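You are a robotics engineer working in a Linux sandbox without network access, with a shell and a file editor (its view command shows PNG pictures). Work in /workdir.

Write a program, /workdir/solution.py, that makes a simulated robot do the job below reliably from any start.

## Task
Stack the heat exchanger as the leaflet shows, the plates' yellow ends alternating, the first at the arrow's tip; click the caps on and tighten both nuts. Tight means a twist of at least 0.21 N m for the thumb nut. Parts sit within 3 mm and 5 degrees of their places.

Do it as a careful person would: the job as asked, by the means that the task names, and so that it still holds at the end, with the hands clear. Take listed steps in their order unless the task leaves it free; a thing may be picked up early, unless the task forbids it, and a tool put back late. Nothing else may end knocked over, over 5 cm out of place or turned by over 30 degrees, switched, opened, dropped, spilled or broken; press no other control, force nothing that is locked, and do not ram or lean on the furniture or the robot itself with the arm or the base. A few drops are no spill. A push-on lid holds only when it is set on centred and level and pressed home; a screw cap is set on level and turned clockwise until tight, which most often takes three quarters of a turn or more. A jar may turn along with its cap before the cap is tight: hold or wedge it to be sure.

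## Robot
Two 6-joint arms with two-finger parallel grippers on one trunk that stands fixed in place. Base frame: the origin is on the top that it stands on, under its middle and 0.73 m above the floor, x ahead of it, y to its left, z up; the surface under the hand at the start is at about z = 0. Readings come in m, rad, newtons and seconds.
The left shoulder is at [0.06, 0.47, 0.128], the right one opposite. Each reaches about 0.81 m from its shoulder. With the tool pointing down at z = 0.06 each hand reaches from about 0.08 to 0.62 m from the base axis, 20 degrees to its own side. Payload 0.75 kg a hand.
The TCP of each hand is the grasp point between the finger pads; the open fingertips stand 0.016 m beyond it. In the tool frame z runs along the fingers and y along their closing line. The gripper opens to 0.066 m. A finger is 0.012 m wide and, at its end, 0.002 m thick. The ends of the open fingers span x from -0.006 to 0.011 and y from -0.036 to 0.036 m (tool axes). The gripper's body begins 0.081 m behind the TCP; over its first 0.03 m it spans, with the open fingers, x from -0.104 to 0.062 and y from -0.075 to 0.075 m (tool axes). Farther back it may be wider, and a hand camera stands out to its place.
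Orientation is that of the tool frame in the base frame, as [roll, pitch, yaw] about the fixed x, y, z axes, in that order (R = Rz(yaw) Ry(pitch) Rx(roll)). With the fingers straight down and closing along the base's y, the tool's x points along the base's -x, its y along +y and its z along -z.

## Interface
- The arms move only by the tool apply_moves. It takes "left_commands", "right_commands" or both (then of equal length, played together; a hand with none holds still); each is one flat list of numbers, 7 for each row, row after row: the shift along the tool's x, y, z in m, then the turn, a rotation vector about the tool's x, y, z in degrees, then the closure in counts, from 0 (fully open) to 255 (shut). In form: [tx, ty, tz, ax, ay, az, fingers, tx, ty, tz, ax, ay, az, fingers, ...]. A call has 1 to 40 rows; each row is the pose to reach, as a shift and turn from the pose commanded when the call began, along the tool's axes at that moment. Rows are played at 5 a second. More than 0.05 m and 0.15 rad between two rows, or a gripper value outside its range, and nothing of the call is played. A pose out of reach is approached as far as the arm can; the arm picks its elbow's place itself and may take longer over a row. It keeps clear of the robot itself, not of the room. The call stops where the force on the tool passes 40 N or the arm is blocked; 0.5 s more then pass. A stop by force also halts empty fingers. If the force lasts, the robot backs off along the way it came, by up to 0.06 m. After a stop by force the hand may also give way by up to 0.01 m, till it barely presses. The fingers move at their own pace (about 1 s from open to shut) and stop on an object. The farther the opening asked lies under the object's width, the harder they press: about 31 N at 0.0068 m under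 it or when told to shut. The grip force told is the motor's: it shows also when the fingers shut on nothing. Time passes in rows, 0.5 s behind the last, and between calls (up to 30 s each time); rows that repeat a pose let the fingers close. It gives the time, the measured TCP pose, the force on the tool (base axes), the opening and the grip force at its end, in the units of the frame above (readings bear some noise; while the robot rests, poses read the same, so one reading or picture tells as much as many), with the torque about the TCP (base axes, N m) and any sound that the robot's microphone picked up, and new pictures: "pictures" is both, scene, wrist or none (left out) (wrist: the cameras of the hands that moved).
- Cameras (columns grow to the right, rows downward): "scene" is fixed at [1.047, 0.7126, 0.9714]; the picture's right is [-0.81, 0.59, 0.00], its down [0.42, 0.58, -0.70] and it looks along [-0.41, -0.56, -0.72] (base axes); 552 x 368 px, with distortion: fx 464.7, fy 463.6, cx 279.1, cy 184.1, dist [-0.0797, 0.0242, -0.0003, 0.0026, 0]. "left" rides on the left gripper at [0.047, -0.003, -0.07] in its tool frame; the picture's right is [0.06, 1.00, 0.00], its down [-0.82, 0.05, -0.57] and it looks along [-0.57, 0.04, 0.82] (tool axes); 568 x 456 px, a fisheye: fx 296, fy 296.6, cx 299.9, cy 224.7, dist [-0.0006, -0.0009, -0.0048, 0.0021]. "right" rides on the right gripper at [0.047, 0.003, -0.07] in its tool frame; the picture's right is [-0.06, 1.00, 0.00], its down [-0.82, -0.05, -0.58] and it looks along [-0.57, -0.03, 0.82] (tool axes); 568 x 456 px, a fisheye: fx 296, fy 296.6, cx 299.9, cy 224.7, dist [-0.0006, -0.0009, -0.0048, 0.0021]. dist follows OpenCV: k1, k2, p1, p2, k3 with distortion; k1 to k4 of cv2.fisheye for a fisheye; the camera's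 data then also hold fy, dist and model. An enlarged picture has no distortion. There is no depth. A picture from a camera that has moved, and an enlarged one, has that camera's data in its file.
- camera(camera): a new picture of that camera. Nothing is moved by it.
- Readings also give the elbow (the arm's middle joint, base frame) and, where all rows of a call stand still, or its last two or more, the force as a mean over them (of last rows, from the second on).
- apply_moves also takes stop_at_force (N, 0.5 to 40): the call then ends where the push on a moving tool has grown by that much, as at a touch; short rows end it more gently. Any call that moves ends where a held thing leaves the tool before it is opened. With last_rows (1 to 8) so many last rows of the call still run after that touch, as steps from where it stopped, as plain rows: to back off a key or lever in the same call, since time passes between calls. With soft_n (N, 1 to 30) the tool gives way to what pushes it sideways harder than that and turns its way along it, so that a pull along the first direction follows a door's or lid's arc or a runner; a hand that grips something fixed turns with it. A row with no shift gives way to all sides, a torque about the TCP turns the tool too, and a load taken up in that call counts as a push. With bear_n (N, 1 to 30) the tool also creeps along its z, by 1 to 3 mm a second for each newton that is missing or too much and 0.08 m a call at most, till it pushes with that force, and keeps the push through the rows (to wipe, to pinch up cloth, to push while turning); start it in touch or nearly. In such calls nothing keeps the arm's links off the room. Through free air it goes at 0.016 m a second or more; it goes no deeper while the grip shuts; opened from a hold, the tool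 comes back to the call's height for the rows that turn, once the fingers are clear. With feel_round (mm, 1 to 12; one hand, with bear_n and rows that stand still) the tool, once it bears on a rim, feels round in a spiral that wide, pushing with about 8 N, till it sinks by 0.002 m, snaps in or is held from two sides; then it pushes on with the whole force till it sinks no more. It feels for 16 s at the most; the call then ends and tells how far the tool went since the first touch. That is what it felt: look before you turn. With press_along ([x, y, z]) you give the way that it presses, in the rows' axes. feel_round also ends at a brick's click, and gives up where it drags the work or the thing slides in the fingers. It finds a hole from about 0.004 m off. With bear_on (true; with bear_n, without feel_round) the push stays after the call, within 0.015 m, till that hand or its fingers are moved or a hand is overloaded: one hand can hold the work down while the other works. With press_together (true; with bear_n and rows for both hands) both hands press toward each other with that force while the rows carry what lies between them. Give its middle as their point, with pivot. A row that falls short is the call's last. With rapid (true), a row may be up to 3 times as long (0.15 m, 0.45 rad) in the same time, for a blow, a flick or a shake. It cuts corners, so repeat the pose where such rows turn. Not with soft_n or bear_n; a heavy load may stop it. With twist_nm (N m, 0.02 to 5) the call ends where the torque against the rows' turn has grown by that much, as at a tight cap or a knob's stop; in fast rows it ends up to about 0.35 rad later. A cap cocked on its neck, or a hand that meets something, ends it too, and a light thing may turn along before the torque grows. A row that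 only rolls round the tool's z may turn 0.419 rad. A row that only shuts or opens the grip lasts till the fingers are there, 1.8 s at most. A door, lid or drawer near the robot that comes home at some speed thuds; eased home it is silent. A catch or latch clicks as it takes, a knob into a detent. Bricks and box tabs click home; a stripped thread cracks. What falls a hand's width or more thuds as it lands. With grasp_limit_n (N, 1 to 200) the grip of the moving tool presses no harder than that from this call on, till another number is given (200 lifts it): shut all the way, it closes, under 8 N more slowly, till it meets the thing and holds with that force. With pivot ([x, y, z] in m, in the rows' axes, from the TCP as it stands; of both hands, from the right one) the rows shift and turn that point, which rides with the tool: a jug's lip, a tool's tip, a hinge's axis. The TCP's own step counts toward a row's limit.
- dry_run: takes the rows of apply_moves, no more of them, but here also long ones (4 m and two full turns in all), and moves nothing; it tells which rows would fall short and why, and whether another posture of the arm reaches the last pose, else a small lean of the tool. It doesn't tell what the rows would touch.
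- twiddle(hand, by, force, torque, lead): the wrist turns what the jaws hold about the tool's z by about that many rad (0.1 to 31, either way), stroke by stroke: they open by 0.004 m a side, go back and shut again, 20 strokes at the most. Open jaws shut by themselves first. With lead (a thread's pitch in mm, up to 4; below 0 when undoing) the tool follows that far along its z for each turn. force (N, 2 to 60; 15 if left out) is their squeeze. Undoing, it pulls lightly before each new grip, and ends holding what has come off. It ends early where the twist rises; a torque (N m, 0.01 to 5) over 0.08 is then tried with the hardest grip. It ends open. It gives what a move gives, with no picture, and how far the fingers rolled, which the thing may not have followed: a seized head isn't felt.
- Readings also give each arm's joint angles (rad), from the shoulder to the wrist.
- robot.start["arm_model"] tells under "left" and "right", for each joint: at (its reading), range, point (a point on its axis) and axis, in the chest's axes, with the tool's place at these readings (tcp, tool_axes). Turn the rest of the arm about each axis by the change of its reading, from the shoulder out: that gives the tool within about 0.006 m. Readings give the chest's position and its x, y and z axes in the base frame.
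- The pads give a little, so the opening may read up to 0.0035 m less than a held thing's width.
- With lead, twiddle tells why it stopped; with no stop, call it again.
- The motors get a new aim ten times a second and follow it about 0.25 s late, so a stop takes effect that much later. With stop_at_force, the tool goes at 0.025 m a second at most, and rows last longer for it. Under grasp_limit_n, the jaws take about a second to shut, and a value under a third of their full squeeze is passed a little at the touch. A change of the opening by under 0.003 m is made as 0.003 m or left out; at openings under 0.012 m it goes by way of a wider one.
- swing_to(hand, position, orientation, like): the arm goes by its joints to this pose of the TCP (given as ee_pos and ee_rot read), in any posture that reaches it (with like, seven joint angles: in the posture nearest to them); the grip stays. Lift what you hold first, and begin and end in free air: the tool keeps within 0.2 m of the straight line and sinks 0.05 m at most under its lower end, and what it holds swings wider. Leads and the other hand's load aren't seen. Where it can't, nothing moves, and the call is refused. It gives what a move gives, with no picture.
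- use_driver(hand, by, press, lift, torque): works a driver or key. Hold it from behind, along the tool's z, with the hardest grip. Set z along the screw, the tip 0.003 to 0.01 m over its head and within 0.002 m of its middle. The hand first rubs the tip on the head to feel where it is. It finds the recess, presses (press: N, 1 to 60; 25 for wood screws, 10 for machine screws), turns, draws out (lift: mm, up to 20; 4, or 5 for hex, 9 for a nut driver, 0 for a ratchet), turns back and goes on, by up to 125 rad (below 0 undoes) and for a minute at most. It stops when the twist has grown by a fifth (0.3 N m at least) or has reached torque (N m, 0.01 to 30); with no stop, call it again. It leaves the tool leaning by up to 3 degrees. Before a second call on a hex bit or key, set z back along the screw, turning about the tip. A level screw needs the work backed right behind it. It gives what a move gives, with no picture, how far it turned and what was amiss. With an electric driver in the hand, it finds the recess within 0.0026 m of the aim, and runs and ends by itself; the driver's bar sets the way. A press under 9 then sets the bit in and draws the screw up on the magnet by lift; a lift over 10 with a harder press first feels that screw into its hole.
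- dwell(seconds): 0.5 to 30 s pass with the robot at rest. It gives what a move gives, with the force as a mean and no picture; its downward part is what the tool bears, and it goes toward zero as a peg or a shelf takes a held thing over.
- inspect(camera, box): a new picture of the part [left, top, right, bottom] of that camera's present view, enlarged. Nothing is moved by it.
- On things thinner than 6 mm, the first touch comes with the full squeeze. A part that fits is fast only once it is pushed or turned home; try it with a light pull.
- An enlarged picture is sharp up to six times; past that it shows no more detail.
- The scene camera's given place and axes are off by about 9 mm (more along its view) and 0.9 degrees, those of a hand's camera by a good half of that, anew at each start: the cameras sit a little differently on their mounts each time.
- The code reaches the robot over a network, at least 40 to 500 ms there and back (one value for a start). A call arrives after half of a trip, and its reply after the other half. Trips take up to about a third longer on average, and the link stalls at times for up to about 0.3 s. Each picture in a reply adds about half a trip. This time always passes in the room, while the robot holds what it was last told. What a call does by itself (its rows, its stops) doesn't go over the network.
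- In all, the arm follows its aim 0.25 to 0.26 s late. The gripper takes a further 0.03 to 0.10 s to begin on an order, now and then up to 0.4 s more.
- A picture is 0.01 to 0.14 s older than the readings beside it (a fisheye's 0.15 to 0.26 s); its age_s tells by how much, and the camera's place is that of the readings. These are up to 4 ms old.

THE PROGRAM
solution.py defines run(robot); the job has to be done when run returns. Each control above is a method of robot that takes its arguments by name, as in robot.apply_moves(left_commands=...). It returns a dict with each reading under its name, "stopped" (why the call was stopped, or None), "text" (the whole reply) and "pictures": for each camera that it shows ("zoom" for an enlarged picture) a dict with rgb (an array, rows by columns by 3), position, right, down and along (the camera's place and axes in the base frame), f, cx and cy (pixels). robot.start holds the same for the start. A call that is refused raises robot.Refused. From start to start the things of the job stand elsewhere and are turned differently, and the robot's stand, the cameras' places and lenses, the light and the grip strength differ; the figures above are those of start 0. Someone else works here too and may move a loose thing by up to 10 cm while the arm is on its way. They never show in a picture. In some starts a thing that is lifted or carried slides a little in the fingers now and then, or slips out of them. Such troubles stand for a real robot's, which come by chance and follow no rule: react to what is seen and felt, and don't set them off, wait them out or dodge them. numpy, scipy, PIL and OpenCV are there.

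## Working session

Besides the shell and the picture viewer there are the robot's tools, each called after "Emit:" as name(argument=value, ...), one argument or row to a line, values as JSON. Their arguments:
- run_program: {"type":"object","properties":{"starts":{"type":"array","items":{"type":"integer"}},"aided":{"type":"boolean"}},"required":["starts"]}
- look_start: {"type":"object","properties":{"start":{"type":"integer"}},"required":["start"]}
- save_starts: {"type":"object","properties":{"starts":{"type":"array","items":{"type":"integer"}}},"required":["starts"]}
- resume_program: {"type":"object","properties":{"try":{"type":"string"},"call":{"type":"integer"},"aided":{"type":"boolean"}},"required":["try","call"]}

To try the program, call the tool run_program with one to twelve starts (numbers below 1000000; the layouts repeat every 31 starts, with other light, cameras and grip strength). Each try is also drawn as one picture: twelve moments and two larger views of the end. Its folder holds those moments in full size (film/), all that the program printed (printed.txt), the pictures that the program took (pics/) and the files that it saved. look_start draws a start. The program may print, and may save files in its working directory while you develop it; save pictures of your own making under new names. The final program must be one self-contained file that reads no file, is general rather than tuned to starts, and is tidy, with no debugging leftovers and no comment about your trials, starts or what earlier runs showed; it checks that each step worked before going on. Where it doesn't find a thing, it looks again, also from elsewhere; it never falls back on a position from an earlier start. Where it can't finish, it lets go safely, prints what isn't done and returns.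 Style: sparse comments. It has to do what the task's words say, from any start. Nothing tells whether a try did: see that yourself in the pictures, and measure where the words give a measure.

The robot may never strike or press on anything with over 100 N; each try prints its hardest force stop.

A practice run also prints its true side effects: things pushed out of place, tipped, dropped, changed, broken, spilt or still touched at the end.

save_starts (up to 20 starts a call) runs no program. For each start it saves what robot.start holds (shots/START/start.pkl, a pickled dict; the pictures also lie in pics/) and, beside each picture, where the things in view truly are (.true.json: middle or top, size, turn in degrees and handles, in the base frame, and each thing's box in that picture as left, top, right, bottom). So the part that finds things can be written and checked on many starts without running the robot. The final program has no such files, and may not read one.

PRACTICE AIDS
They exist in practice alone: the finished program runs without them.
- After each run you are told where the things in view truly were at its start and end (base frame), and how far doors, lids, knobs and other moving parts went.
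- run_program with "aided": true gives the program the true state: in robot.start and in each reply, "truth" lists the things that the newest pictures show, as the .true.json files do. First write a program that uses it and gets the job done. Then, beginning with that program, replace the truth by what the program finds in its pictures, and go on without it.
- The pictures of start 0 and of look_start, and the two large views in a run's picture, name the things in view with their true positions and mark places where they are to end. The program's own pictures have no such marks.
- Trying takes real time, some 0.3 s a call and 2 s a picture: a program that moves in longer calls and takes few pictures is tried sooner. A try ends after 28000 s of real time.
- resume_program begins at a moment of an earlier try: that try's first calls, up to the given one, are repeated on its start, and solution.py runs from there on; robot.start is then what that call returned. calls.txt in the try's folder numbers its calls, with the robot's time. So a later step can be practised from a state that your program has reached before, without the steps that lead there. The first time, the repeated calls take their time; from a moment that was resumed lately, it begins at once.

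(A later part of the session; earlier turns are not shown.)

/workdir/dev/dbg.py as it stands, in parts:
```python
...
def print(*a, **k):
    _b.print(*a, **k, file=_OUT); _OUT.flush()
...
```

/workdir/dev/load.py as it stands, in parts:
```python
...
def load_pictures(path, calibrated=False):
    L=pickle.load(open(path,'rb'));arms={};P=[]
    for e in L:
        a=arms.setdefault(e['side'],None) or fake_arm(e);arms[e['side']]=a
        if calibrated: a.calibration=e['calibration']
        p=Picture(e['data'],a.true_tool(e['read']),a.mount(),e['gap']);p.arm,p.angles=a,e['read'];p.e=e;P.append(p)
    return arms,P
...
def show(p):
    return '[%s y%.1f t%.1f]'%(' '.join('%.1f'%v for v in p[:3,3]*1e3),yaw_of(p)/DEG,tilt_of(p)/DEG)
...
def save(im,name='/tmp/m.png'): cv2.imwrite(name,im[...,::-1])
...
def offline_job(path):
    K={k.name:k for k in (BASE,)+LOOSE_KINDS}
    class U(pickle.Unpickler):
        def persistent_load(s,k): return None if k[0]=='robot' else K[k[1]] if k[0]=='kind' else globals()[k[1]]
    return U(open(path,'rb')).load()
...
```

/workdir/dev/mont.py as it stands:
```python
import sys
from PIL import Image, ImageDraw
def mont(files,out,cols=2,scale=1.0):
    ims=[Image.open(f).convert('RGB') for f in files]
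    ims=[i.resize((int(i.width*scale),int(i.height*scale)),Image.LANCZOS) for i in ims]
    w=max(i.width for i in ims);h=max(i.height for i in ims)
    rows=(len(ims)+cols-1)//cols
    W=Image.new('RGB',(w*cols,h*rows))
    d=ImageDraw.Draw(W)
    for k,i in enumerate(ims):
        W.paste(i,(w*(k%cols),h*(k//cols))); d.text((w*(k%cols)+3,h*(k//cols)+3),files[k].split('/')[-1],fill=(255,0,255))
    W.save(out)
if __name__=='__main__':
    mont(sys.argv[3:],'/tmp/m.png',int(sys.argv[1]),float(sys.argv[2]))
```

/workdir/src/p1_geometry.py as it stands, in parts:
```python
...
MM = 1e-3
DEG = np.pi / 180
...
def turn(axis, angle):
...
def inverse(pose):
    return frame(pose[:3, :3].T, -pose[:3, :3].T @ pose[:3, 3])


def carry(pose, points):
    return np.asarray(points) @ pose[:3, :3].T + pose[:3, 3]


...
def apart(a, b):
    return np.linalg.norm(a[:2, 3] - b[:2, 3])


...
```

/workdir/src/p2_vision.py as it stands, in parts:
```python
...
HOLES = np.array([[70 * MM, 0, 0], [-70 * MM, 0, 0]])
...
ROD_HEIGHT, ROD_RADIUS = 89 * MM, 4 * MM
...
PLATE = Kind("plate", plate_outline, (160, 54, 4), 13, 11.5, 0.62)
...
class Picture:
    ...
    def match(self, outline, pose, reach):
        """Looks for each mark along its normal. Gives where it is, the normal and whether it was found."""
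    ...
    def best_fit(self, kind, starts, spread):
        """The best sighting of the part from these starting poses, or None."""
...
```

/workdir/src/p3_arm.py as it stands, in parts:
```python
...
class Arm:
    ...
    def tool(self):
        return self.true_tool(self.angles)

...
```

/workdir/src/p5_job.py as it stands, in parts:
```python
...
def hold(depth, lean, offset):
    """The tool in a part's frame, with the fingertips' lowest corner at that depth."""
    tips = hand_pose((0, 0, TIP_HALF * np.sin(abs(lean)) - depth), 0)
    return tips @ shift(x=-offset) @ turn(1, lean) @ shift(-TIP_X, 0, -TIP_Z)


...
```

```bash
cd /workdir; for s in 126 128 129 130 135; do echo "== $s"; grep -h -E "DROP|TROUBLE|Not done" runs/032_start$s/out.txt | grep -v "let fall" | cut -c1-230; done; cat shots/0/*.true.json 2>/dev/null | head -c 300; ls shots | head -40
```

```text
== 126
DROP cap 10 row 8 at [536.2 140.2 96.3 y-98.4 t155.9]: 
DROP cap 11 row 19 at [492.7 128.8 105.1 y62.5 t168.4]: [0.517, 0.156, 0.021] tilt 0
DROP cap 12 row 14 at [430.9 67.8 122.2 y150.6 t179.6]: [0.429, 0.067, 0.082] tilt 0
DROP cap 13 row 1 at [598.2 340.2 63.9 y170.5 t179.6]: 
DROP sleeve 14 row 12 at [451.6 -80.3 155.7 y105.0 t171.9]: [0.485, -0.122, 0.025] tilt 0
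DROP sleeve 15 row 11 at [496.8 -41.2 116.2 y-5.3 t144.2]: [0.518, -0.115, 0.021] tilt 90
TROUBLE call 543 t=1096 pic 161 step 15 left at [448.8 329.9 163.1 y-90.2 t169.8]: a sleeve can't be found
TROUBLE call 593 t=1210 pic 184 step 15 right at [448.8 -329.4 162.2 y90.1 t169.9]: a sleeve can't be found
TROUBLE call 643 t=1325 pic 207 step 15 left at [449.8 329.2 161.6 y-89.8 t170.1]: a sleeve can't be found
TROUBLE call 693 t=1441 pic 230 step 15 right at [448.3 -330.5 161.2 y90.1 t169.9]: a sleeve can't be found
TROUBLE call 706 t=1473 pic 235 step 15 right at [519.3 -128.6 68.5 y103.8 t144.1]: the sleeve is no longer where it was
Not done: fitting part 16 of 18, a sleeve, and all after it, as the sleeve is no longer where it was.
== 128
DROP cap 10 row 1 at [602.8 300.2 66.8 y-91.7 t156.3]: 
DROP cap 11 row 29 at [436.1 41.4 128.1 y11.9 t168.2]: [0.459, 0.065, 0.021] tilt 0
DROP cap 12 row 8 at [540.5 196.1 105.9 y157.2 t179.7]: [0.555, 0.223, 0.021] tilt 0
TROUBLE call 422 t=899 pic 124 step 13 left at [438.0 71.6 138.9 y151.2 t179.6]: no cap can be brought to its seat
TROUBLE call 425 t=905 pic 125 step 13 left at [429.8 79.3 186.9 y151.0 t179.0]: no cap can be brought to its seat
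TROUBLE call 428 t=910 pic 126 step 13 left at [430.2 79.5 188.9 y151.0 t178.7]: no cap can be brought to its seat
TROUBLE call 431 t=915 pic 127 step 13 left at [429.3 80.7 189.5 y151.1 t178.8]: no cap can be brought to its seat
TROUBLE call 434 t=920 pic 128 step 13 left at [429.5 80.7 191.4 y151.1 t178.6]: no cap can be brought to its seat
TROUBLE call 437 t=925 pic 129 step 13 left at [429.5 80.8 196.5 y151.1 t178.1]: no cap can be brought to its seat
Not done: fitting part 14 of 18, a cap, and all after it, as no cap can be brought to its seat.
== 129
DROP cap 10 row 0 at [608.5 318.9 60.8 y-90.7 t155.8]: 
DROP cap 11 row 0 at [557.9 320.7 60.5 y160.1 t168.6]: [0.557, 0.327, 0.021] tilt 0
DROP cap 12 row 8 at [540.1 192.4 101.5 y156.6 t179.8]: 
DROP cap 13 row 13 at [407.5 73.2 135.9 y-149.3 t179.7]: [0.618, 0.578, 0.011] tilt 90
TROUBLE call 515 t=989 pic 150 step 13 right at [449.9 -329.0 163.4 y90.0 t169.8]: a cap can't be found
TROUBLE call 565 t=1105 pic 173 step 13 left at [448.8 329.2 160.9 y-90.1 t170.0]: a cap can't be found
TROUBLE call 615 t=1222 pic 196 step 13 right at [450.1 -328.9 161.7 y90.0 t169.8]: a cap can't be found
TROUBLE call 665 t=1338 pic 219 step 13 left at [449.5 329.4 160.7 y-90.1 t169.7]: a cap can't be found
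TROUBLE call 715 t=1456 pic 242 step 13 right at [449.5 -330.3 160.5 y90.0 t169.9]: a cap can't be found
Not done: fitting part 14 of 18, a cap, and all after it, as a cap can't be found.
== 130
DROP cap 10 row 20 at [431.2 2.5 113.1 y-105.6 t152.0]: 
DROP cap 11 row 11 at [533.0 202.9 74.2 y104.9 t168.6]: [0.539, 0.246, 0.021] tilt 0
DROP cap 12 row 0 at [540.7 221.7 93.1 y149.9 t179.5]: [0.542, 0.245, 0.021] tilt 0
DROP cap 13 row 14 at [441.8 92.1 152.4 y-156.0 t179.5]: 
DROP sleeve 14 row 18 at [471.2 -109.3 125.8 y-45.1 t172.1]: [0.494, -0.137, 0.025] tilt 0
DROP sleeve 15 row 2 at [541.5 -172.3 123.8 y-50.1 t144.6]: [0.551, -0.211, 0.025] tilt 0
DROP nut 16 row 17 at [420.5 -52.3 148.4 y106.1 t172.3]: [0.45, -0.08, 0.019] tilt 0
TROUBLE call 560 t=1023 pic 153 step 16 right at [614.3 -335.5 76.3 y90.4 t172.0]: the nut is no longer where it was
DROP nut 17 row 7 at [448.7 -96.2 148.8 y139.9 t140.4]: [0.449, -0.08, 0.019] tilt 0
== 135
DROP cap 10 row 10 at [522.5 243.1 69.2 y115.9 t154.7]: 
DROP cap 11 row 19 at [489.2 133.6 103.1 y64.6 t167.9]: [0.55, 0.27, 0.021] tilt 0; [0.55, 0.325, 0.021] tilt 0
DROP cap 12 row 16 at [436.8 59.1 120.6 y148.8 t179.7]: 
TROUBLE call 457 t=987 pic 141 step 12 right at [449.5 -330.3 164.0 y90.0 t169.7]: a cap can't be found
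TROUBLE call 486 t=1061 pic 153 step 12 left at [442.1 417.3 163.7 y172.6 t168.6]: the left hand didn't get to where it was sent
TROUBLE call 537 t=1181 pic 176 step 12 right at [448.8 -329.5 160.4 y90.0 t170.0]: a cap can't be found
TROUBLE call 566 t=1254 pic 188 step 12 left at [441.3 417.4 163.1 y172.7 t168.2]: the left hand didn't get to where it was sent
TROUBLE call 617 t=1373 pic 211 step 12 right at [448.9 -330.3 160.0 y89.9 t170.0]: a cap can't be found
Not done: fitting part 13 of 18, a cap, and all after it, as a cap can't be found.
0
1
10
11
12
13
14
15
16
17
18
19
2
20
21
22
23
24
25
26
27
28
29
3
30
4
5
6
7
8
9
```

```bash
cd /workdir; python3 - <<'E'
import glob,sys
sys.path.insert(0,'dev')
from mont import mont
fs=[]
for s in (124,131,133,134,132,135):
    f=sorted(glob.glob(f'runs/032_start{s}/pics/*scene*.png'))
    print(s,len(f),f[-3:])
    fs.append(f[-1])
mont(fs,'/tmp/m.png',3,1.0)
E
ls runs/032_start132/film; sed -n '/DROP/,$p' runs/032_start132/out.txt | head -60 | cut -c1-220
```

```text
124 5 ['runs/032_start124/pics/124_scene.png', 'runs/032_start124/pics/189_scene.png', 'runs/032_start124/pics/229_scene.png']
131 5 ['runs/032_start131/pics/130_scene.png', 'runs/032_start131/pics/172_scene.png', 'runs/032_start131/pics/213_scene.png']
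133 5 ['runs/032_start133/pics/125_scene.png', 'runs/032_start133/pics/176_scene.png', 'runs/032_start133/pics/218_scene.png']
134 2 ['runs/032_start134/pics/000_scene.png', 'runs/032_start134/pics/084_scene.png']
132 2 ['runs/032_start132/pics/000_scene.png', 'runs/032_start132/pics/086_scene.png']
135 4 ['runs/032_start135/pics/343_scene.png', 'runs/032_start135/pics/389_scene.png', 'runs/032_start135/pics/448_scene.png']
00_0s.png
01_31s.png
02_50s.png
03_82s.png
04_114s.png
05_187s.png
06_215s.png
07_268s.png
08_349s.png
09_441s.png
10_518s.png
11_635s.png
DROP plate 0 row 3 at [448.5 380.6 68.7 y-162.5 t171.7]: [0.424, 0.429, 0.023] tilt 0
TROUBLE call 66 t=200 pic 26 step 0 left at [448.5 380.6 68.7 y-162.5 t171.7]: let fall
## state 66_trouble t=199.6
   new plate [421.9 432.6 23.0 y-175.8 t0.3] s0.88
## state 70_cleared t=207.6
plate 0: left cost 34 [416.6 193.0 23.5 y-179.5 t0.0] lean 8 t=207.6
   before grip [415.8 193.4 22.9 y-179.5 t0.0] -> [415.2 193.6 22.6 y-179.5 t0.1] s0.99 v1.00
   gripped gap 52.8 force [ 2.42 -0.79  7.61] off [ 0.6  0.9  0.1 -1.6  1.2 -0.5]
   in hand [ 0.1 -0.3 -0.  -1.1 -0.7 -1.7] s1.00 v1.00 bite 11.2 gap 52.8 force [-0.87  1.71 -0.56]
   hover [[0.1, -0.0, 7.6], [0.1, -0.0, 7.1]]
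   in hand [-0.   0.   0.  -0.2  0.   0. ] s1.00 v1.00 bite 11.2 gap 52.8 force [-0.47  0.6   0.32]
   entered [[-0.2, 0.2, -8.8], [0.6, 0.2, -8.0]]
   in hand [-1.  -0.   2.4 -0.6 30.1  3.9] s1.00 v1.00 bite 13.7 gap 52.8 force [-7.13  9.39 20.79]
TROUBLE call 89 t=253 pic 32 step 0 left at [417.7 32.9 75.6 y-89.7 t169.0]: the plate has slipped out
## state 89_trouble t=253.2
   reply: stops so far: 1 / stopped in row 16 (left hand): the arm was blocked; the commanded pose is now the measured one
TROUBLE call 92 t=262 pic 32 step 0 left at [420.3 148.5 95.7 y-146.8 t165.9]: the left arm was stopped in row 16 (left hand): the arm was blocked; the commanded pose is now the measured on
## state 92_trouble t=262.2
   reply: stops so far: 1
   reply: stops so far: 1
   reply: stops so far: 1
   reply: stops so far: 1
   reply: stops so far: 1
   reply: stops so far: 1
## state 100_cleared t=279.2
plate 0: left cost 34 [415.2 193.6 22.6 y-179.5 t0.1] lean 8 t=279.2
   reply: stops so far: 1
   reply: stops so far: 1
TROUBLE call 103 t=291 pic 34 step 0 left at [422.4 193.4 74.8 y-179.4 t172.2]: the plate is no longer where it was
## state 103_trouble t=290.7
   reply: stops so far: 1
   reply: stops so far: 1
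## state 106_cleared t=296.9
   reply: stops so far: 1
   reply: stops so far: 1
   reply: stops so far: 1
   reply: stops so far: 1
   reply: stops so far: 1
   reply: stops so far: 1
   reply: stops so far: 1
   reply: stops so far: 1
   reply: stops so far: 1
   reply: stops so far: 1
   reply: stops so far: 1
   reply: stops so far: 1
   reply: stops so far: 1
   reply: stops so far: 1
   reply: stops so far: 1
   reply: stops so far: 1
   reply: stops so far: 1
   reply: stops so far: 1
   reply: stops so far: 1
   reply: stops so far: 1
   reply: stops so far: 1
   reply: stops so far: 1
   reply: stops so far: 1
   reply: stops so far: 1
   reply: stops so far: 1
TROUBLE call 153 t=456 pic 57 step 0 right at [449.5 -329.3 161.8 y89.9 t170.0]: a plate can't be found
## state 153_trouble t=456.0
```

View /tmp/m.png

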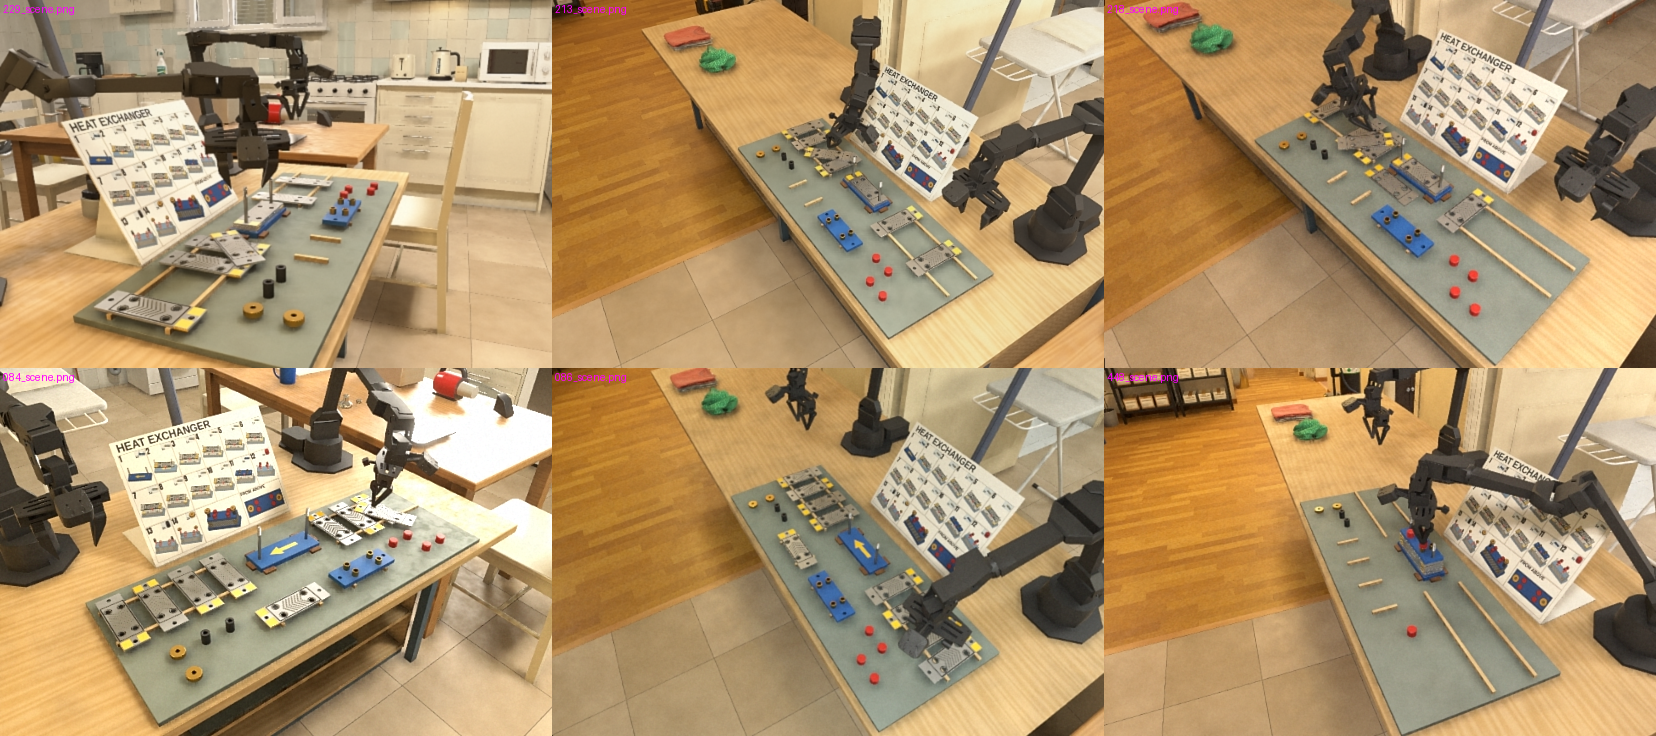

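```bash
cd /workdir; sed -n 80,96p runs/032_start132/calls.txt | cut -c1-330; python3 - <<'E'
import sys
sys.path.insert(0,'dev')
from load import *
arms,P=load_pictures('runs/032_start132/log.pkl',True)
for i in range(28,36): print(i,P[i].e['t'],show(P[i].tool),P[i].gap)
ims=[cv2.resize(P[i].rgb,(568,456)) for i in range(29,35)]
save(np.vstack([np.hstack(ims[:3]),np.hstack(ims[3:])]))
j=offline_job('runs/032_start132/state_89_trouble.pkl');print(j.arm.reply['text'])
E
```

```text
80 237.6 s camera
81 239.3 s apply_moves
82 240.8 s apply_moves
83 242.3 s apply_moves
84 243.8 s apply_moves
85 246.3 s apply_moves
86 246.7 s camera
87 249.8 s apply_moves
88 250.1 s camera
89 253.2 s apply_moves
90 257.0 s apply_moves
91 258.1 s swing_to
92 262.2 s apply_moves
93 263.3 s swing_to
94 268.4 s apply_moves
95 271.1 s apply_moves
96 273.8 s apply_moves
28 224.1 [421.3 193.9 43.4 y-179.5 t172.0] 0.0661
29 237.2 [416.7 40.1 133.2 y-89.3 t172.3] 0.0528
30 246.3 [418.5 38.1 114.0 y-89.7 t172.3] 0.0528
31 249.8 [419.1 36.1 99.9 y-89.7 t170.4] 0.0528
32 279.2 [423.4 191.4 119.3 y-179.6 t171.0] 0.0661
33 290.7 [422.4 193.4 74.8 y-179.4 t172.2] 0.0661
34 296.9 [423.0 193.1 126.7 y-179.7 t172.6] 0.0661
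35 305.9 [420.8 419.1 174.2 y180.0 t165.7] 0.0661
time_s: 253.2
left_ee_pos: [0.414, 0.0276, 0.0771]
left_ee_rot: [-3.131, -0.201, -1.546]
left_contact_force: [-4.6, 4.7, 17.6]
left_mean force: [-3.82, 3.97, 18.6]
left_torque: [-0.03, 0.34, -0.01]
left_finger_gap: 0.0458
left_grasp_force: 30.2
left_joint angles: [0.853, 0.695, 0.0, 1.035, 0.127, 1.251, 2.419]
left_elbow: [0.2162, 0.2909, 0.3199]
right_ee_pos: [0.3698, -0.4251, 0.2091]
right_ee_rot: [3.138, -0.003, 3.129]
right_contact_force: [0.6, -0.2, 0.0]
right_mean force: [0.11, 0.28, -0.11]
right_torque: [-0.01, -0.01, -0.03]
right_finger_gap: 0.0661
right_grasp_force: 0.0
right_joint angles: [0.141, -0.148, 0.0, 1.801, 0.003, 1.491, 0.152]
right_elbow: [0.074, -0.4681, 0.4342]
left joints allow a turn about the tool's z of: [5.411, -0.524]
chest position: [-0.0, -0.0001, 0.1281]
chest axes: [[1.0, 0.0, 0.0002], [0.0, 1.0, 0.0], [-0.0002, 0.0, 1.0]]
```

View /tmp/m.png

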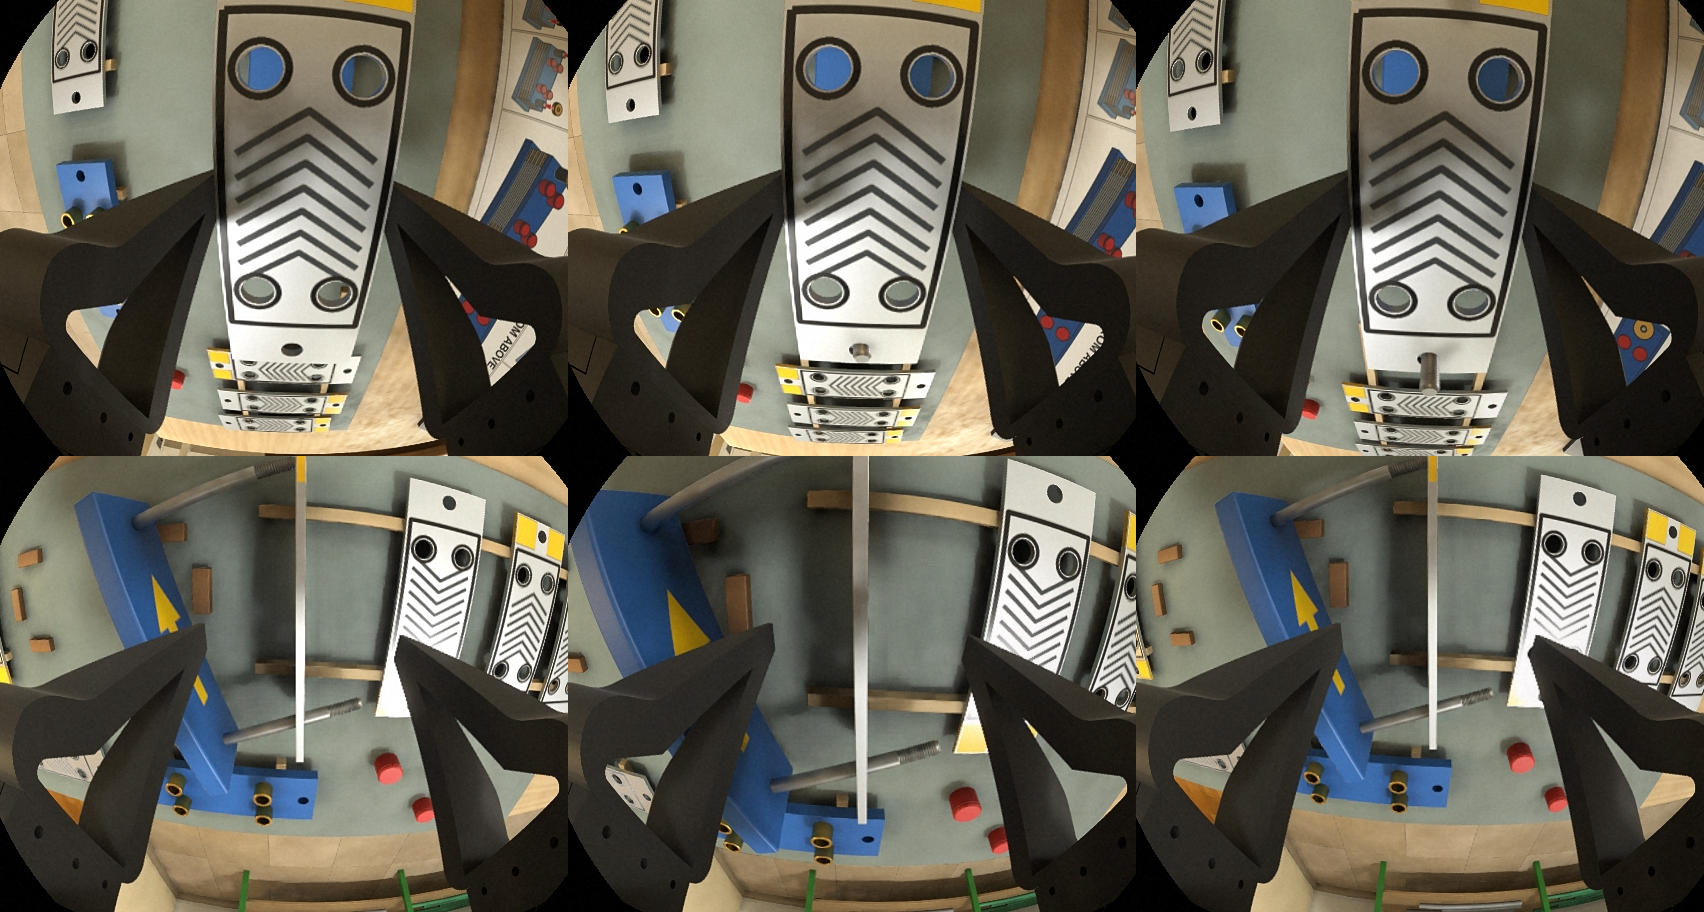

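```bash
cd /workdir; python3 - <<'E'
import glob,re
import numpy as np
n=0;rows=[]
for f in sorted(glob.glob('runs/0[23][0-9]_*/out.txt')):
    if int(f[5:8])<28: continue
    L=open(f).read().split('\n')
    i=0
    while i<len(L):
        m=re.match(r'(plate|cover) (\d+): (\w+)',L[i])
        if m:
            j=i+1
            while j<len(L) and not re.match(r'(plate|cover|cap|sleeve|nut) \d+:|TROUBLE|## state',L[j]): j+=1
            blk=L[i:j+1]
            e=[k for k,l in enumerate(blk) if 'entered' in l]
            if e:
                n+=1
                lows=[l for l in blk[e[-1]+1:] if 'in hand' in l]
                fz=[float(re.findall(r'[-\d.]+',l.split('force')[1])[2]) for l in lows]
                if len(lows)>2 or (fz and max(fz)>12) or 'TROUBLE' in blk[-1]:
                    print(f[5:17],L[i][:70]);
                    for l in blk[e[-1]-2:]:
                        if 'settle' not in l: print('    ',l[:170])
            i=j
        else: i+=1
print(n)
E
```

```text
028_start105 plate 1: left cost 33 [420.0 276.8 25.6 y0.5 t0.0] lean 8 t=202.7
        hover [[-0.5, -0.2, 5.7], [-0.5, -0.2, 5.8]]
        in hand [ 0.   0.  -0.   0.3 -0.2  0.1] s1.00 v1.00 bite 11.2 gap 53.0 force [ 3.38 -4.42  1.27]
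        entered [[0.3, -0.2, -2.9], [0.7, -0.2, -2.8]]
        in hand [  0.9  -0.    3.    6.  -36.7   2. ] s1.00 v1.00 bite 14.3 gap 53.0 force [-2.68  4.06 20.29]
        in hand [ 0.  -0.  -0.  -0.8  1.9  0.1] s1.00 v1.00 bite 14.3 gap 53.0 force [ 0.56 -1.32  1.02]
        in hand [-0.  -0.  -0.   1.   0.1 -0.1] s1.00 v1.00 bite 14.2 gap 53.0 force [ 1.12 -0.5   5.13]
        placed [ 0.5 -0.4 -0.   1.  -4.3 -1.5] 1.0
     ## state 105_done t=245.2
028_start105 plate 8: left cost 33 [420.9 193.7 25.9 y-179.5 t0.0] lean 8 t=490.5
        hover [[-0.5, 0.2, 5.4], [-0.0, 0.2, 5.5]]
        in hand [ 0.   0.   0.   0.1  1.  -0.1] s1.00 v1.00 bite 11.6 gap 53.0 force [ 4.18 -5.07  0.76]
        entered [[0.3, -0.3, -7.4], [0.4, -0.3, -7.0]]
        in hand [-1.1  0.3  4.8 69.7 27.   6.4] s1.00 v1.00 bite 16.5 gap 51.5 force [-2.28  2.62 14.26]
        placed [-0.8  0.5 -0.3 -2.5  3.5 -5.9] 0.99
     ## state 285_done t=578.3
028_start106 plate 2: right cost 76 [584.1 -68.4 23.2 y-89.9 t0.0] lean 32 t=164.6
        hover [[-0.4, -0.7, 7.1], [-0.1, -0.8, 6.7]]
        in hand [-0.  -0.  -0.   0.5 -0.6 -0. ] s1.00 v0.99 bite 12.2 gap 53.0 force [0.72 0.82 1.02]
        entered [[-0.1, 0.1, -5.5], [0.5, 0.1, -5.3]]
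        in hand [-0.  -0.   0.   0.5  0.4  0.3] s1.00 v0.98 bite 12.2 gap 53.0 force [0.95 0.9  1.11]
        in hand [ 0.  -0.  -0.  -0.3 -0.3 -0. ] s0.99 v0.98 bite 12.2 gap 53.0 force [0.43 0.73 1.43]
        in hand [-0.   0.  -0.  -0.3 -0.1  0.1] s0.99 v0.99 bite 12.2 gap 53.0 force [0.34 0.41 0.4 ]
        placed [-0.   0.5  0.2  2.6 -2.3 -2.2] 0.99
     ## state 127_done t=313.6
028_start108 plate 7: left cost 37 [415.1 196.1 24.4 y-179.1 t0.0] lean 0 t=480.7
        hover [[-0.1, 0.4, 5.9], [-0.3, 0.4, 5.6]]
        in hand [ -0.    0.    0.   -1.1 -11.6  -0.5] s0.98 v0.91 bite 11.1 gap 53.0 force [ 6.11 -7.63  4.97]
        entered [[-2.7, -3.1, 0.1], [-3.6, -3.1, 0.8]]
     TROUBLE call 339 t=678 pic 96 step 7 left at [412.3 25.9 143.9 y90.2 t178.3]: the plate doesn't go on
028_start111 plate 2: right cost 76 [583.6 -68.1 23.1 y-90.0 t0.0] lean 32 t=151.8
        hover [[0.3, 0.4, 5.6], [0.7, 0.4, 5.7]]
        in hand [-0.   0.  -0.   0.3 -0.6 -0.1] s1.00 v0.81 bite 10.3 gap 52.9 force [0.58 0.92 1.45]
        entered [[0.5, 0.6, -4.8], [0.5, 0.6, -4.5]]
        in hand [  0.1   0.   -0.6  -1.  -38.   -1.6] s1.00 v0.83 bite 10.6 gap 52.9 force [ -7.69 -12.69  21.37]
        in hand [  2.3   0.    2.5  -5.6 -52.5  -1.6] s1.00 v0.84 bite 14.2 gap 52.9 force [-10.63 -14.5   22.91]
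        in hand [  1.4   0.1   0.9   1.5 -55.3  -4. ] s1.00 v0.87 bite 16.1 gap 52.9 force [-12.17 -17.49  22.81]
        in hand [  1.8   0.1   3.8  14.7 -19.3  -3.5] s1.00 v0.85 bite 20.2 gap 51.1 force [-1.02  1.36  2.72]
        in hand [-0.  -0.   0.  -0.1 -0.3  0. ] s1.00 v0.85 bite 20.2 gap 50.8 force [-1.38 -1.11  4.14]
        in hand [-0.   0.  -0.  -0.1 -0.3  0. ] s1.00 v0.85 bite 20.2 gap 50.8 force [-1.45 -0.68  6.82]
        in hand [ 0.  -0.   0.   0.2 -0.2 -0. ] s1.00 v0.85 bite 20.2 gap 50.8 force [-2.34 -2.29  5.38]
        in hand [ 0.  -0.   0.   0.2 -0.2  0. ] s0.99 v0.85 bite 20.2 gap 50.8 force [-0.86 -1.12 11.12]
     TROUBLE call 137 t=295 pic 50 step 2 right at [418.3 6.0 54.6 y90.7 t137.9]: the plate sticks on its way down
031_start113 plate 2: right cost 80 [590.0 -68.9 23.5 y-90.1 t0.0] lean 36 t=151.7
        hover [[-0.1, 0.0, 4.8], [-0.1, 0.0, 3.8]]
        in hand [-0.   0.  -0.2  0.5 -7.6 -0.5] s0.96 v0.76 bite 12.4 gap 53.0 force [0.67 1.22 1.24]
        entered [[-0.2, -0.5, -5.7], [-0.3, -0.5, -6.1]]
        in hand [-0.   0.  -0.1 -0.9 -4.4 -0.3] s0.97 v0.77 bite 12.5 gap 53.0 force [1.   1.31 1.17]
        in hand [-0.  -0.  -0.   0.2 -0.7 -0.1] s0.96 v0.77 bite 12.5 gap 53.0 force [-0.15 -0.79  4.57]
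        in hand [-0.   0.  -0.  -0.1  0.   0. ] s0.96 v0.77 bite 12.5 gap 53.0 force [-3.64 -2.98  3.4 ]
        in hand [ 0.  -0.   0.   0.3 -0.1 -0.1] s0.96 v0.77 bite 12.5 gap 53.0 force [0.44 0.06 4.78]
        in hand [ 0.   0.   0.   0.4  0.1 -0.1] s0.95 v0.77 bite 12.5 gap 53.0 force [-0.92 -0.02  4.87]
        in hand [-0.  -0.  -0.  -0.9 -0.4  0.1] s0.96 v0.77 bite 12.5 gap 53.0 force [-1.49 -1.31  8.33]
        in hand [ 0.   0.   0.   0.8  0.3 -0.1] s0.95 v0.77 bite 12.5 gap 53.0 force [1.78 2.08 6.92]
        in hand [-0.   0.  -0.  -0.3 -0.3 -0. ] s0.96 v0.77 bite 12.5 gap 53.0 force [-1.24 -0.68  2.66]
     TROUBLE call 128 t=282 pic 50 step 2 right at [425.6 -1.4 50.4 y89.7 t142.6]: the plate sticks on its way down
031_start113 plate 2: right cost 85 [592.0 -67.1 24.4 y-89.8 t0.2] lean 36 t=301.1
        hover [[-0.0, -0.5, 7.1], [0.2, -0.5, 7.2]]
        in hand [-0.  -0.  -0.1 -0.3 -2.4  0.3] s0.96 v0.77 bite 12.4 gap 53.0 force [0.99 0.86 1.12]
        entered [[0.9, 0.1, -7.4], [1.4, 0.1, -7.5]]
        in hand [  2.1   0.    2.3   0.2 -39.2  -4.8] s0.96 v0.78 bite 15.6 gap 52.8 force [ -7.44 -11.57  21.82]
        in hand [  1.7   0.1   4.2   9.7 -66.5   2. ] s0.95 v0.78 bite 21.0 gap 50.8 force [0.48 1.98 0.61]
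        in hand [  0.8   0.2  -0.1 -11.3 -14.1 -11.8] s0.96 v0.79 bite 21.2 gap 50.8 force [-4.06 -4.75 14.47]
        in hand [  0.7   0.1  -0.3  -5.  -15.5  -6.5] s0.96 v0.81 bite 21.2 gap 50.8 force [-3.76 -4.48 15.  ]
        in hand [ 0.4  0.1 -0.1 -1.2 -8.5 -6.4] s0.96 v0.80 bite 21.2 gap 50.8 force [-5.9  -6.13 10.81]
        in hand [ 0.7  0.1  0.1 -5.9 -2.1 -3.1] s0.96 v0.81 bite 21.4 gap 51.0 force [-5.31 -6.32 14.78]
        in hand [ 0.4  0.1  0.1 -3.  -2.6 -5.2] s0.95 v0.81 bite 21.5 gap 51.0 force [-5.1  -5.62  9.86]
        in hand [ 0.4  0.   0.2  0.7 -3.3 -2.9] s0.96 v0.80 bite 21.8 gap 50.8 force [-4.48 -5.32 10.88]
     TROUBLE call 170 t=341 pic 64 step 2 right at [426.9 8.6 56.7 y94.8 t134.1]: the plate sticks on its way down
031_start113 plate 2: right cost 89 [596.2 -66.1 24.9 y-90.0 t0.1] lean 36 t=359.1
        hover [[-0.3, 0.3, 6.2], [-0.4, 0.3, 6.1]]
        in hand [ 0.   0.   0.   0.7 -0.2 -0.2] s0.96 v0.77 bite 12.2 gap 53.0 force [0.86 1.   1.11]
        entered [[0.5, 0.3, -7.8], [-0.4, 0.3, -8.2]]
        in hand [-0.  -0.  -0.1  0.3 -4.9  0.1] s0.96 v0.78 bite 12.3 gap 53.0 force [0.93 1.28 0.93]
        in hand [-0.  -0.  -0.  -0.4 -1.3  0.1] s0.96 v0.78 bite 12.3 gap 53.0 force [-1.03 -2.16  7.96]
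        in hand [-0.   0.  -0.  -0.4 -0.3  0.1] s0.96 v0.78 bite 12.3 gap 53.0 force [ 3.77  3.87 -0.6 ]
        placed [-0.8  1.3  0.8  3.9 -4.9  1. ] 0.99
     ## state 205_done t=394.5
031_start114 plate 1: left cost 33 [417.8 276.4 24.4 y0.4 t0.0] lean 8 t=227.9
        hover [[0.2, -0.0, 4.1], [-0.6, -0.0, 3.8]]
        in hand [ 0.   0.   0.   0.2 -1.4  0.1] s0.98 v0.89 bite 10.8 gap 52.8 force [ 4.62 -5.49  0.98]
        entered [[-0.4, -0.7, -4.7], [-0.4, -0.7, -4.5]]
        in hand [  0.    0.    0.2   0.1 -33.4   1.4] s0.98 v0.90 bite 11.3 gap 52.8 force [-5.43  6.75 24.62]
        in hand [ -0.   -0.    0.1   0.1 -15.9   0.1] s0.98 v0.90 bite 11.4 gap 52.8 force [ 0.92 -1.18  1.23]
        in hand [-0.  -0.  -0.   0.8  0.3 -0.1] s0.98 v0.90 bite 11.4 gap 52.8 force [ 0.18 -1.1   2.58]
        placed [ 0.1  0.9 -0.3  0.2 -7.6 -0. ] 1.0
     ## state 103_done t=279.0
031_start114 plate 3: right cost 42 [421.3 -293.3 23.7 y-179.7 t0.0] lean 20 t=334.
        hover [[-0.5, -0.2, 5.0], [-0.5, -0.2, 5.1]]
        in hand [-0.   0.   0.  -0.   0.1  0. ] s1.00 v0.87 bite 11.5 gap 52.8 force [5.04 5.07 1.13]
        entered [[1.0, 0.5, -3.5], [0.8, 0.5, -4.0]]
        in hand [-0.9  0.   1.4  2.6 32.3  2. ] s1.00 v0.87 bite 13.2 gap 52.8 force [-5.42 -8.69 21.06]
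        in hand [ -1.8  -0.    4.4 -15.5  30.6   1.7] s1.00 v0.88 bite 17.9 gap 51.3 force [1.45 2.62 1.77]
        in hand [-0.   0.   0.   0.6 -1.2  0.2] s1.00 v0.87 bite 18.0 gap 51.3 force [0.34 0.62 3.07]
        placed [ 0.5 -0.4  0.3 -1.5 -1.  -2.6] 0.99
     ## state 152_done t=380.8
031_start118 plate 0: left cost 34 [412.0 443.2 26.1 y-179.1 t0.0] lean 8 t=180.7
        hover [[-0.0, -0.1, 5.4], [-0.2, -0.1, 5.6]]
        in hand [-0.   0.  -0.  -0.5 -0.   0.1] s1.00 v0.95 bite 11.5 gap 53.0 force [ 4.21 -5.1   0.39]
        entered [[-0.3, -0.3, -9.7], [-0.1, -0.2, -9.6]]
        in hand [ 0.   0.  -0.  -0.1  0.   0.1] s1.00 v0.95 bite 11.5 gap 53.0 force [ 0.78 -0.31  1.04]
        in hand [ 0.   0.  -0.  -0.4  0.4  0.1] s0.99 v0.95 bite 11.5 gap 53.0 force [-0.69  0.8  12.61]
        placed [-0.1  0.3 -0.2 -0.4  4.7 -0. ] 0.99
     ## state 76_done t=227.3
031_start119 plate 8: left cost 33 [412.6 186.2 25.7 y179.7 t0.0] lean 8 t=452.3
        hover [[-0.2, 0.1, 5.3], [0.4, 0.1, 5.1]]
        in hand [-0.  -0.  -0.   0.3  0.1  0. ] s1.00 v1.00 bite 11.1 gap 53.0 force [ 2.1  -2.34  0.49]
        entered [[0.6, 0.3, -8.5], [0.8, 0.3, -8.6]]
        in hand [ 0.   0.  -0.  -0.7 -0.4  0. ] s1.00 v1.00 bite 11.1 gap 53.0 force [ 0.7  -0.56 12.2 ]
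        placed [ 0.6 -0.2  0.8  1.8  3.4 -0.5] 0.99
     ## state 271_done t=536.5
031_start120 plate 2: right cost 67 [579.6 -75.6 23.0 y-90.4 t0.0] lean 32 t=151.7
        hover [[-0.3, -0.4, 5.4], [-0.2, -0.4, 5.0]]
        in hand [-0.   0.   0.  -0.7  2.2  0. ] s1.00 v0.90 bite 12.2 gap 53.0 force [0.63 0.46 1.18]
        entered [[0.2, 0.0, -4.6], [-0.2, 0.0, -3.5]]
        in hand [ 0.  -0.  -0.1  0.6 -8.9  0.2] s1.00 v0.91 bite 12.3 gap 53.0 force [ 0.32 -0.94  1.76]
        in hand [-0.  -0.  -0.   0.4 -0.7  0. ] s0.99 v0.91 bite 12.3 gap 53.0 force [0.36 0.3  1.19]
        in hand [ 0.  -0.   0.   0.7  0.3 -0.1] s0.98 v0.91 bite 12.3 gap 53.0 force [-3.62 -3.45 -0.45]
        placed [ 0.2  0.3 -0.3 -2.3 -2.2 -2. ] 0.99
     ## state 122_done t=275.8
031_start121 plate 2: right cost 74 [581.4 -67.9 25.0 y-89.7 t0.0] lean 32 t=148.2
        hover [[0.3, -0.8, 6.2], [0.5, -0.8, 5.5]]
        in hand [ 0.   0.   0.2  0.2  6.3 -0.3] s1.00 v1.00 bite 12.2 gap 52.9 force [0.98 1.   1.61]
        entered [[-0.5, 0.8, -5.0], [-1.1, 0.8, -3.8]]
        in hand [-0.  -0.  -0.2 -0.4 -9.1 -0.4] s1.00 v1.00 bite 12.2 gap 52.9 force [-0.84 -1.1   2.36]
        in hand [ 0.   0.  -0.1 -0.6 -5.7 -0.4] s1.00 v1.00 bite 12.3 gap 52.9 force [0.33 0.68 1.3 ]
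        in hand [ 0.   0.   0.  -0.1  0.  -0. ] s0.99 v1.00 bite 12.3 gap 52.9 force [ 2.26  2.65 -0.04]
        placed [-0.4  0.6  0.6 -1.7 -2.6 -1.3] 0.99
     ## state 129_done t=279.5
032_start124 plate 1: left cost 48 [433.9 232.3 29.1 y10.9 t4.7] lean 12 t=271.9
        hover [[0.2, 0.2, 6.8], [0.7, 0.2, 6.7]]
        in hand [ 0.  -0.   0.   2.1 14.9 -0.8] s0.98 v0.95 bite 5.5 gap 53.0 force [ 2.73 -3.03  0.55]
        entered [[-0.1, -0.6, -9.0], [0.1, -0.5, -6.3]]
        in hand [ 0.1  0.  -0.  -1.1 20.1 -1.4] s0.97 v0.95 bite 5.4 gap 53.0 force [ 0.79 -0.72  1.14]
        in hand [ 0.   0.  -0.   0.1  0.5  0. ] s0.97 v0.95 bite 5.4 gap 53.0 force [ 1.16  0.21 14.69]
        placed [-0.5 -0.9 -0.7  3.1 -5.8  1.4] 0.99
     ## state 149_done t=330.2
032_start132 plate 0: left cost 34 [416.6 193.0 23.5 y-179.5 t0.0] lean 8 t=207.6
        hover [[0.1, -0.0, 7.6], [0.1, -0.0, 7.1]]
        in hand [-0.   0.   0.  -0.2  0.   0. ] s1.00 v1.00 bite 11.2 gap 52.8 force [-0.47  0.6   0.32]
        entered [[-0.2, 0.2, -8.8], [0.6, 0.2, -8.0]]
        in hand [-1.  -0.   2.4 -0.6 30.1  3.9] s1.00 v1.00 bite 13.7 gap 52.8 force [-7.13  9.39 20.79]
     TROUBLE call 89 t=253 pic 32 step 0 left at [417.7 32.9 75.6 y-89.7 t169.0]: the plate has slipped out
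032_start133 plate 0: left cost 34 [412.1 444.6 23.7 y-178.8 t0.4] lean 8 t=193.8
        hover [[-0.7, 0.1, 5.0], [-0.7, 0.1, 5.6]]
        in hand [-0.  -0.   0.   0.1  0.  -0.1] s1.00 v0.94 bite 11.9 gap 53.1 force [ 3.97 -4.86  0.91]
        entered [[-0.1, -1.1, -7.3], [0.5, -1.1, -7.6]]
        in hand [ 0.  0.  0.  0. -0.  0.] s1.00 v0.94 bite 11.9 gap 53.1 force [ 0.77 -1.04  0.81]
        in hand [ 0.   0.  -0.  -0.3 -0.2 -0. ] s1.00 v0.94 bite 11.9 gap 53.1 force [ 1.81 -0.09 12.28]
        placed [-0.6  0.2  0.6 -1.2  3.2 -2.2] 0.99
     ## state 91_done t=233.5
032_start133 plate 1: left cost 44 [424.3 239.9 26.0 y17.2 t4.6] lean 8 t=265.4
        hover [[-0.1, -0.6, 6.5], [0.0, -0.6, 6.0]]
        in hand [-0.   0.   0.  -1.5 -6.5 -0.8] s1.00 v0.94 bite 4.6 gap 53.1 force [ 5.88 -6.95  0.12]
        entered [[-0.5, 0.9, -14.3], [-0.4, 0.9, -16.7]]
        in hand [-0.   0.   0.  -1.  -2.6 -1.3] s1.00 v0.94 bite 4.7 gap 53.1 force [ 0.73 -1.87  1.42]
        in hand [ 0.  -0.  -0.   1.1  1.  -0.2] s1.00 v0.94 bite 4.7 gap 53.1 force [-0.23  0.61 15.94]
        placed [-0.6  0.2  0.7  3.2 -3.9  4.9] 1.0
     ## state 136_done t=320.2
032_start135 plate 3: right cost 41 [412.0 -301.9 25.1 y178.8 t0.0] lean 20 t=296.0
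        hover [[0.0, -0.8, 9.7], [0.1, -0.8, 9.9]]
        in hand [ 0.  -0.   0.   0.2  0.5 -0. ] s1.00 v1.00 bite 10.8 gap 53.3 force [4.66 5.75 0.75]
        entered [[-0.2, 0.6, -9.2], [0.4, 0.6, -9.6]]
        in hand [-2.1  0.1  4.3 -6.7 40.  -6.1] s0.99 v1.00 bite 15.3 gap 52.9 force [-2.19 -4.91 21.43]
        in hand [ -1.3  -0.1   4.6 -66.4  23.2  -2.1] s0.99 v1.00 bite 19.9 gap 51.1 force [1.12 2.65 1.38]
        placed [-0.2  0.2  0.3 -3.  -0.5  0.1] 0.99
     ## state 146_done t=340.9
306
```

```bash
cd /workdir; cat > dev/jam.py <<'E'
import sys,re
sys.path.insert(0,'dev')
from load import *
for run,idx in (('028_start105',1),('028_start105',8),('028_start111',2),('031_start113',2),('031_start114',1),('031_start114',3),('032_start132',0),('032_start135',3)):
    arms,P=load_pictures(f'runs/{run}/log.pkl',True)
    st=sorted(glob.glob(f'runs/{run}/state_*done.pkl'),key=lambda f:int(re.findall(r'state_(\d+)',f)[0]))
    j=offline_job(st[0])
    T=[float(m.group(1)) for m in re.finditer(rf'plate {idx}: .* t=([\d.]+)',open(f'runs/{run}/out.txt').read())]
    print('==',run,idx,T)
    for t0 in T:
      for p in P:
        if t0<p.e['t']<t0+50 and abs(p.gap-0.052)<0.003 and p.fisheye and apart(p.tool,j.base.pose)<0.05:
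            a=[x for x in j.arms if x.side==p.arm.side][0]
            best=None
            for lean in range(0,44,8):
              for hs in (0,1):
                g=p.tool@inverse(turn(2,hs*np.pi)@hold(0.012,lean*DEG,0))
                s=p.best_fit(PLATE,[g],np.r_[15*MM,MM,8*MM,2*DEG,8*DEG,2*DEG])
                if s and (not best or s.score>best.score): best=s
                if best and best.score>.93: break
              if best and best.score>.93: break
            if best:
                h=carry(inverse(a.aim_off@j.base.pose)@best.pose,PLATE.holes); h=h[np.argsort(-h[:,0])]
                print('  ',p.e['t'],np.round((h-HOLES-ROD_HEIGHT*Z)*1e3,1).tolist(),round(best.score,2))
E
python3 dev/jam.py 2>&1 | tail -80
```

```text
== 028_start105 1 [202.7]
   228.7 [[0.1, -1.0, 11.7], [0.1, -0.7, 12.6]] 1.0
   233.8 [[0.2, 0.8, -3.0], [0.2, 0.5, -3.1]] 1.0
   236.5 [[0.8, 0.8, -20.8], [0.8, 0.6, -20.3]] 1.0
   239.5 [[-0.2, -0.6, -64.0], [-0.2, -0.1, -63.3]] 1.0
   241.2 [[-0.7, -0.2, -74.8], [-0.7, 0.0, -74.4]] 1.0
== 028_start105 8 [490.5]
   523.1 [[0.9, 1.3, 11.3], [0.9, 1.1, 10.2]] 1.0
   533.2 [[-0.6, -0.2, -6.4], [-0.6, -0.5, -5.4]] 1.0
   535.9 [[0.3, -0.4, -50.7], [0.3, 0.5, -51.0]] 0.99
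== 028_start111 2 [151.8, 314.3]
   182.2 [[1.1, -1.6, 11.7], [1.1, -2.1, 12.6]] 1.0
   193.4 [[-0.6, -1.2, -9.7], [-0.6, -1.3, -9.2]] 1.0
   196.3 [[-0.3, -1.0, -50.9], [-0.3, -1.1, -49.9]] 1.0
   198.8 [[-0.2, -1.0, -78.8], [-0.2, -1.3, -79.4]] 0.99
== 031_start113 2 [151.7, 301.1, 359.1]
   182.9 [[-1.8, -1.1, 9.8], [-1.8, -1.6, 10.9]] 0.99
   187.9 [[-0.4, 0.7, -11.8], [-0.3, 0.5, -7.4]] 0.99
   190.8 [[0.4, -0.8, -53.3], [0.4, -0.8, -52.9]] 0.99
   193.3 [[1.2, -0.1, -79.3], [1.2, 0.0, -79.9]] 0.99
== 031_start114 1 [227.9]
   257.1 [[0.3, -0.3, 6.6], [0.3, 0.7, 7.1]] 0.98
   264.8 [[0.8, -0.2, -4.5], [0.8, -0.2, -4.6]] 0.98
   268.5 [[1.0, 0.3, -20.5], [1.0, 0.4, -19.7]] 0.98
   272.2 [[-0.5, 0.1, -61.4], [-0.4, 0.1, -59.1]] 0.98
   274.7 [[-0.2, -0.3, -77.6], [-0.2, -0.3, -77.5]] 0.98
== 031_start114 3 [334.4]
   360.8 [[0.5, -0.9, 11.5], [0.5, -1.6, 10.5]] 1.0
   367.2 [[-0.5, 0.7, -4.4], [-0.5, 0.9, -4.0]] 1.0
   370.6 [[-0.9, 1.4, -19.2], [-0.9, 1.4, -19.3]] 1.0
   374.2 [[0.5, -0.5, -54.4], [0.5, -0.3, -57.8]] 1.0
   376.5 [[-0.1, -0.0, -60.8], [-0.1, -0.1, -61.0]] 1.0
== 032_start132 0 [173.9, 207.6, 279.2]
   237.2 [[-2.2, -1.4, 10.6], [-2.2, -1.4, 11.4]] 1.0
   246.3 [[-0.2, -0.1, -8.6], [-0.2, 0.8, -7.8]] 1.0
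   249.8 [[0.9, 1.0, -20.0], [0.9, 1.0, -19.5]] 1.0
== 032_start135 3 [296.0]
   321.7 [[0.5, -0.1, 13.3], [0.5, -0.1, 12.1]] 1.0
   331.3 [[-0.5, 0.5, -9.6], [-0.5, -0.1, -9.1]] 1.0
   334.2 [[-0.8, 1.0, -19.6], [-0.8, 1.4, -19.6]] 0.99
   337.4 [[0.4, 0.3, -53.3], [0.5, 0.3, -56.3]] 0.99
```

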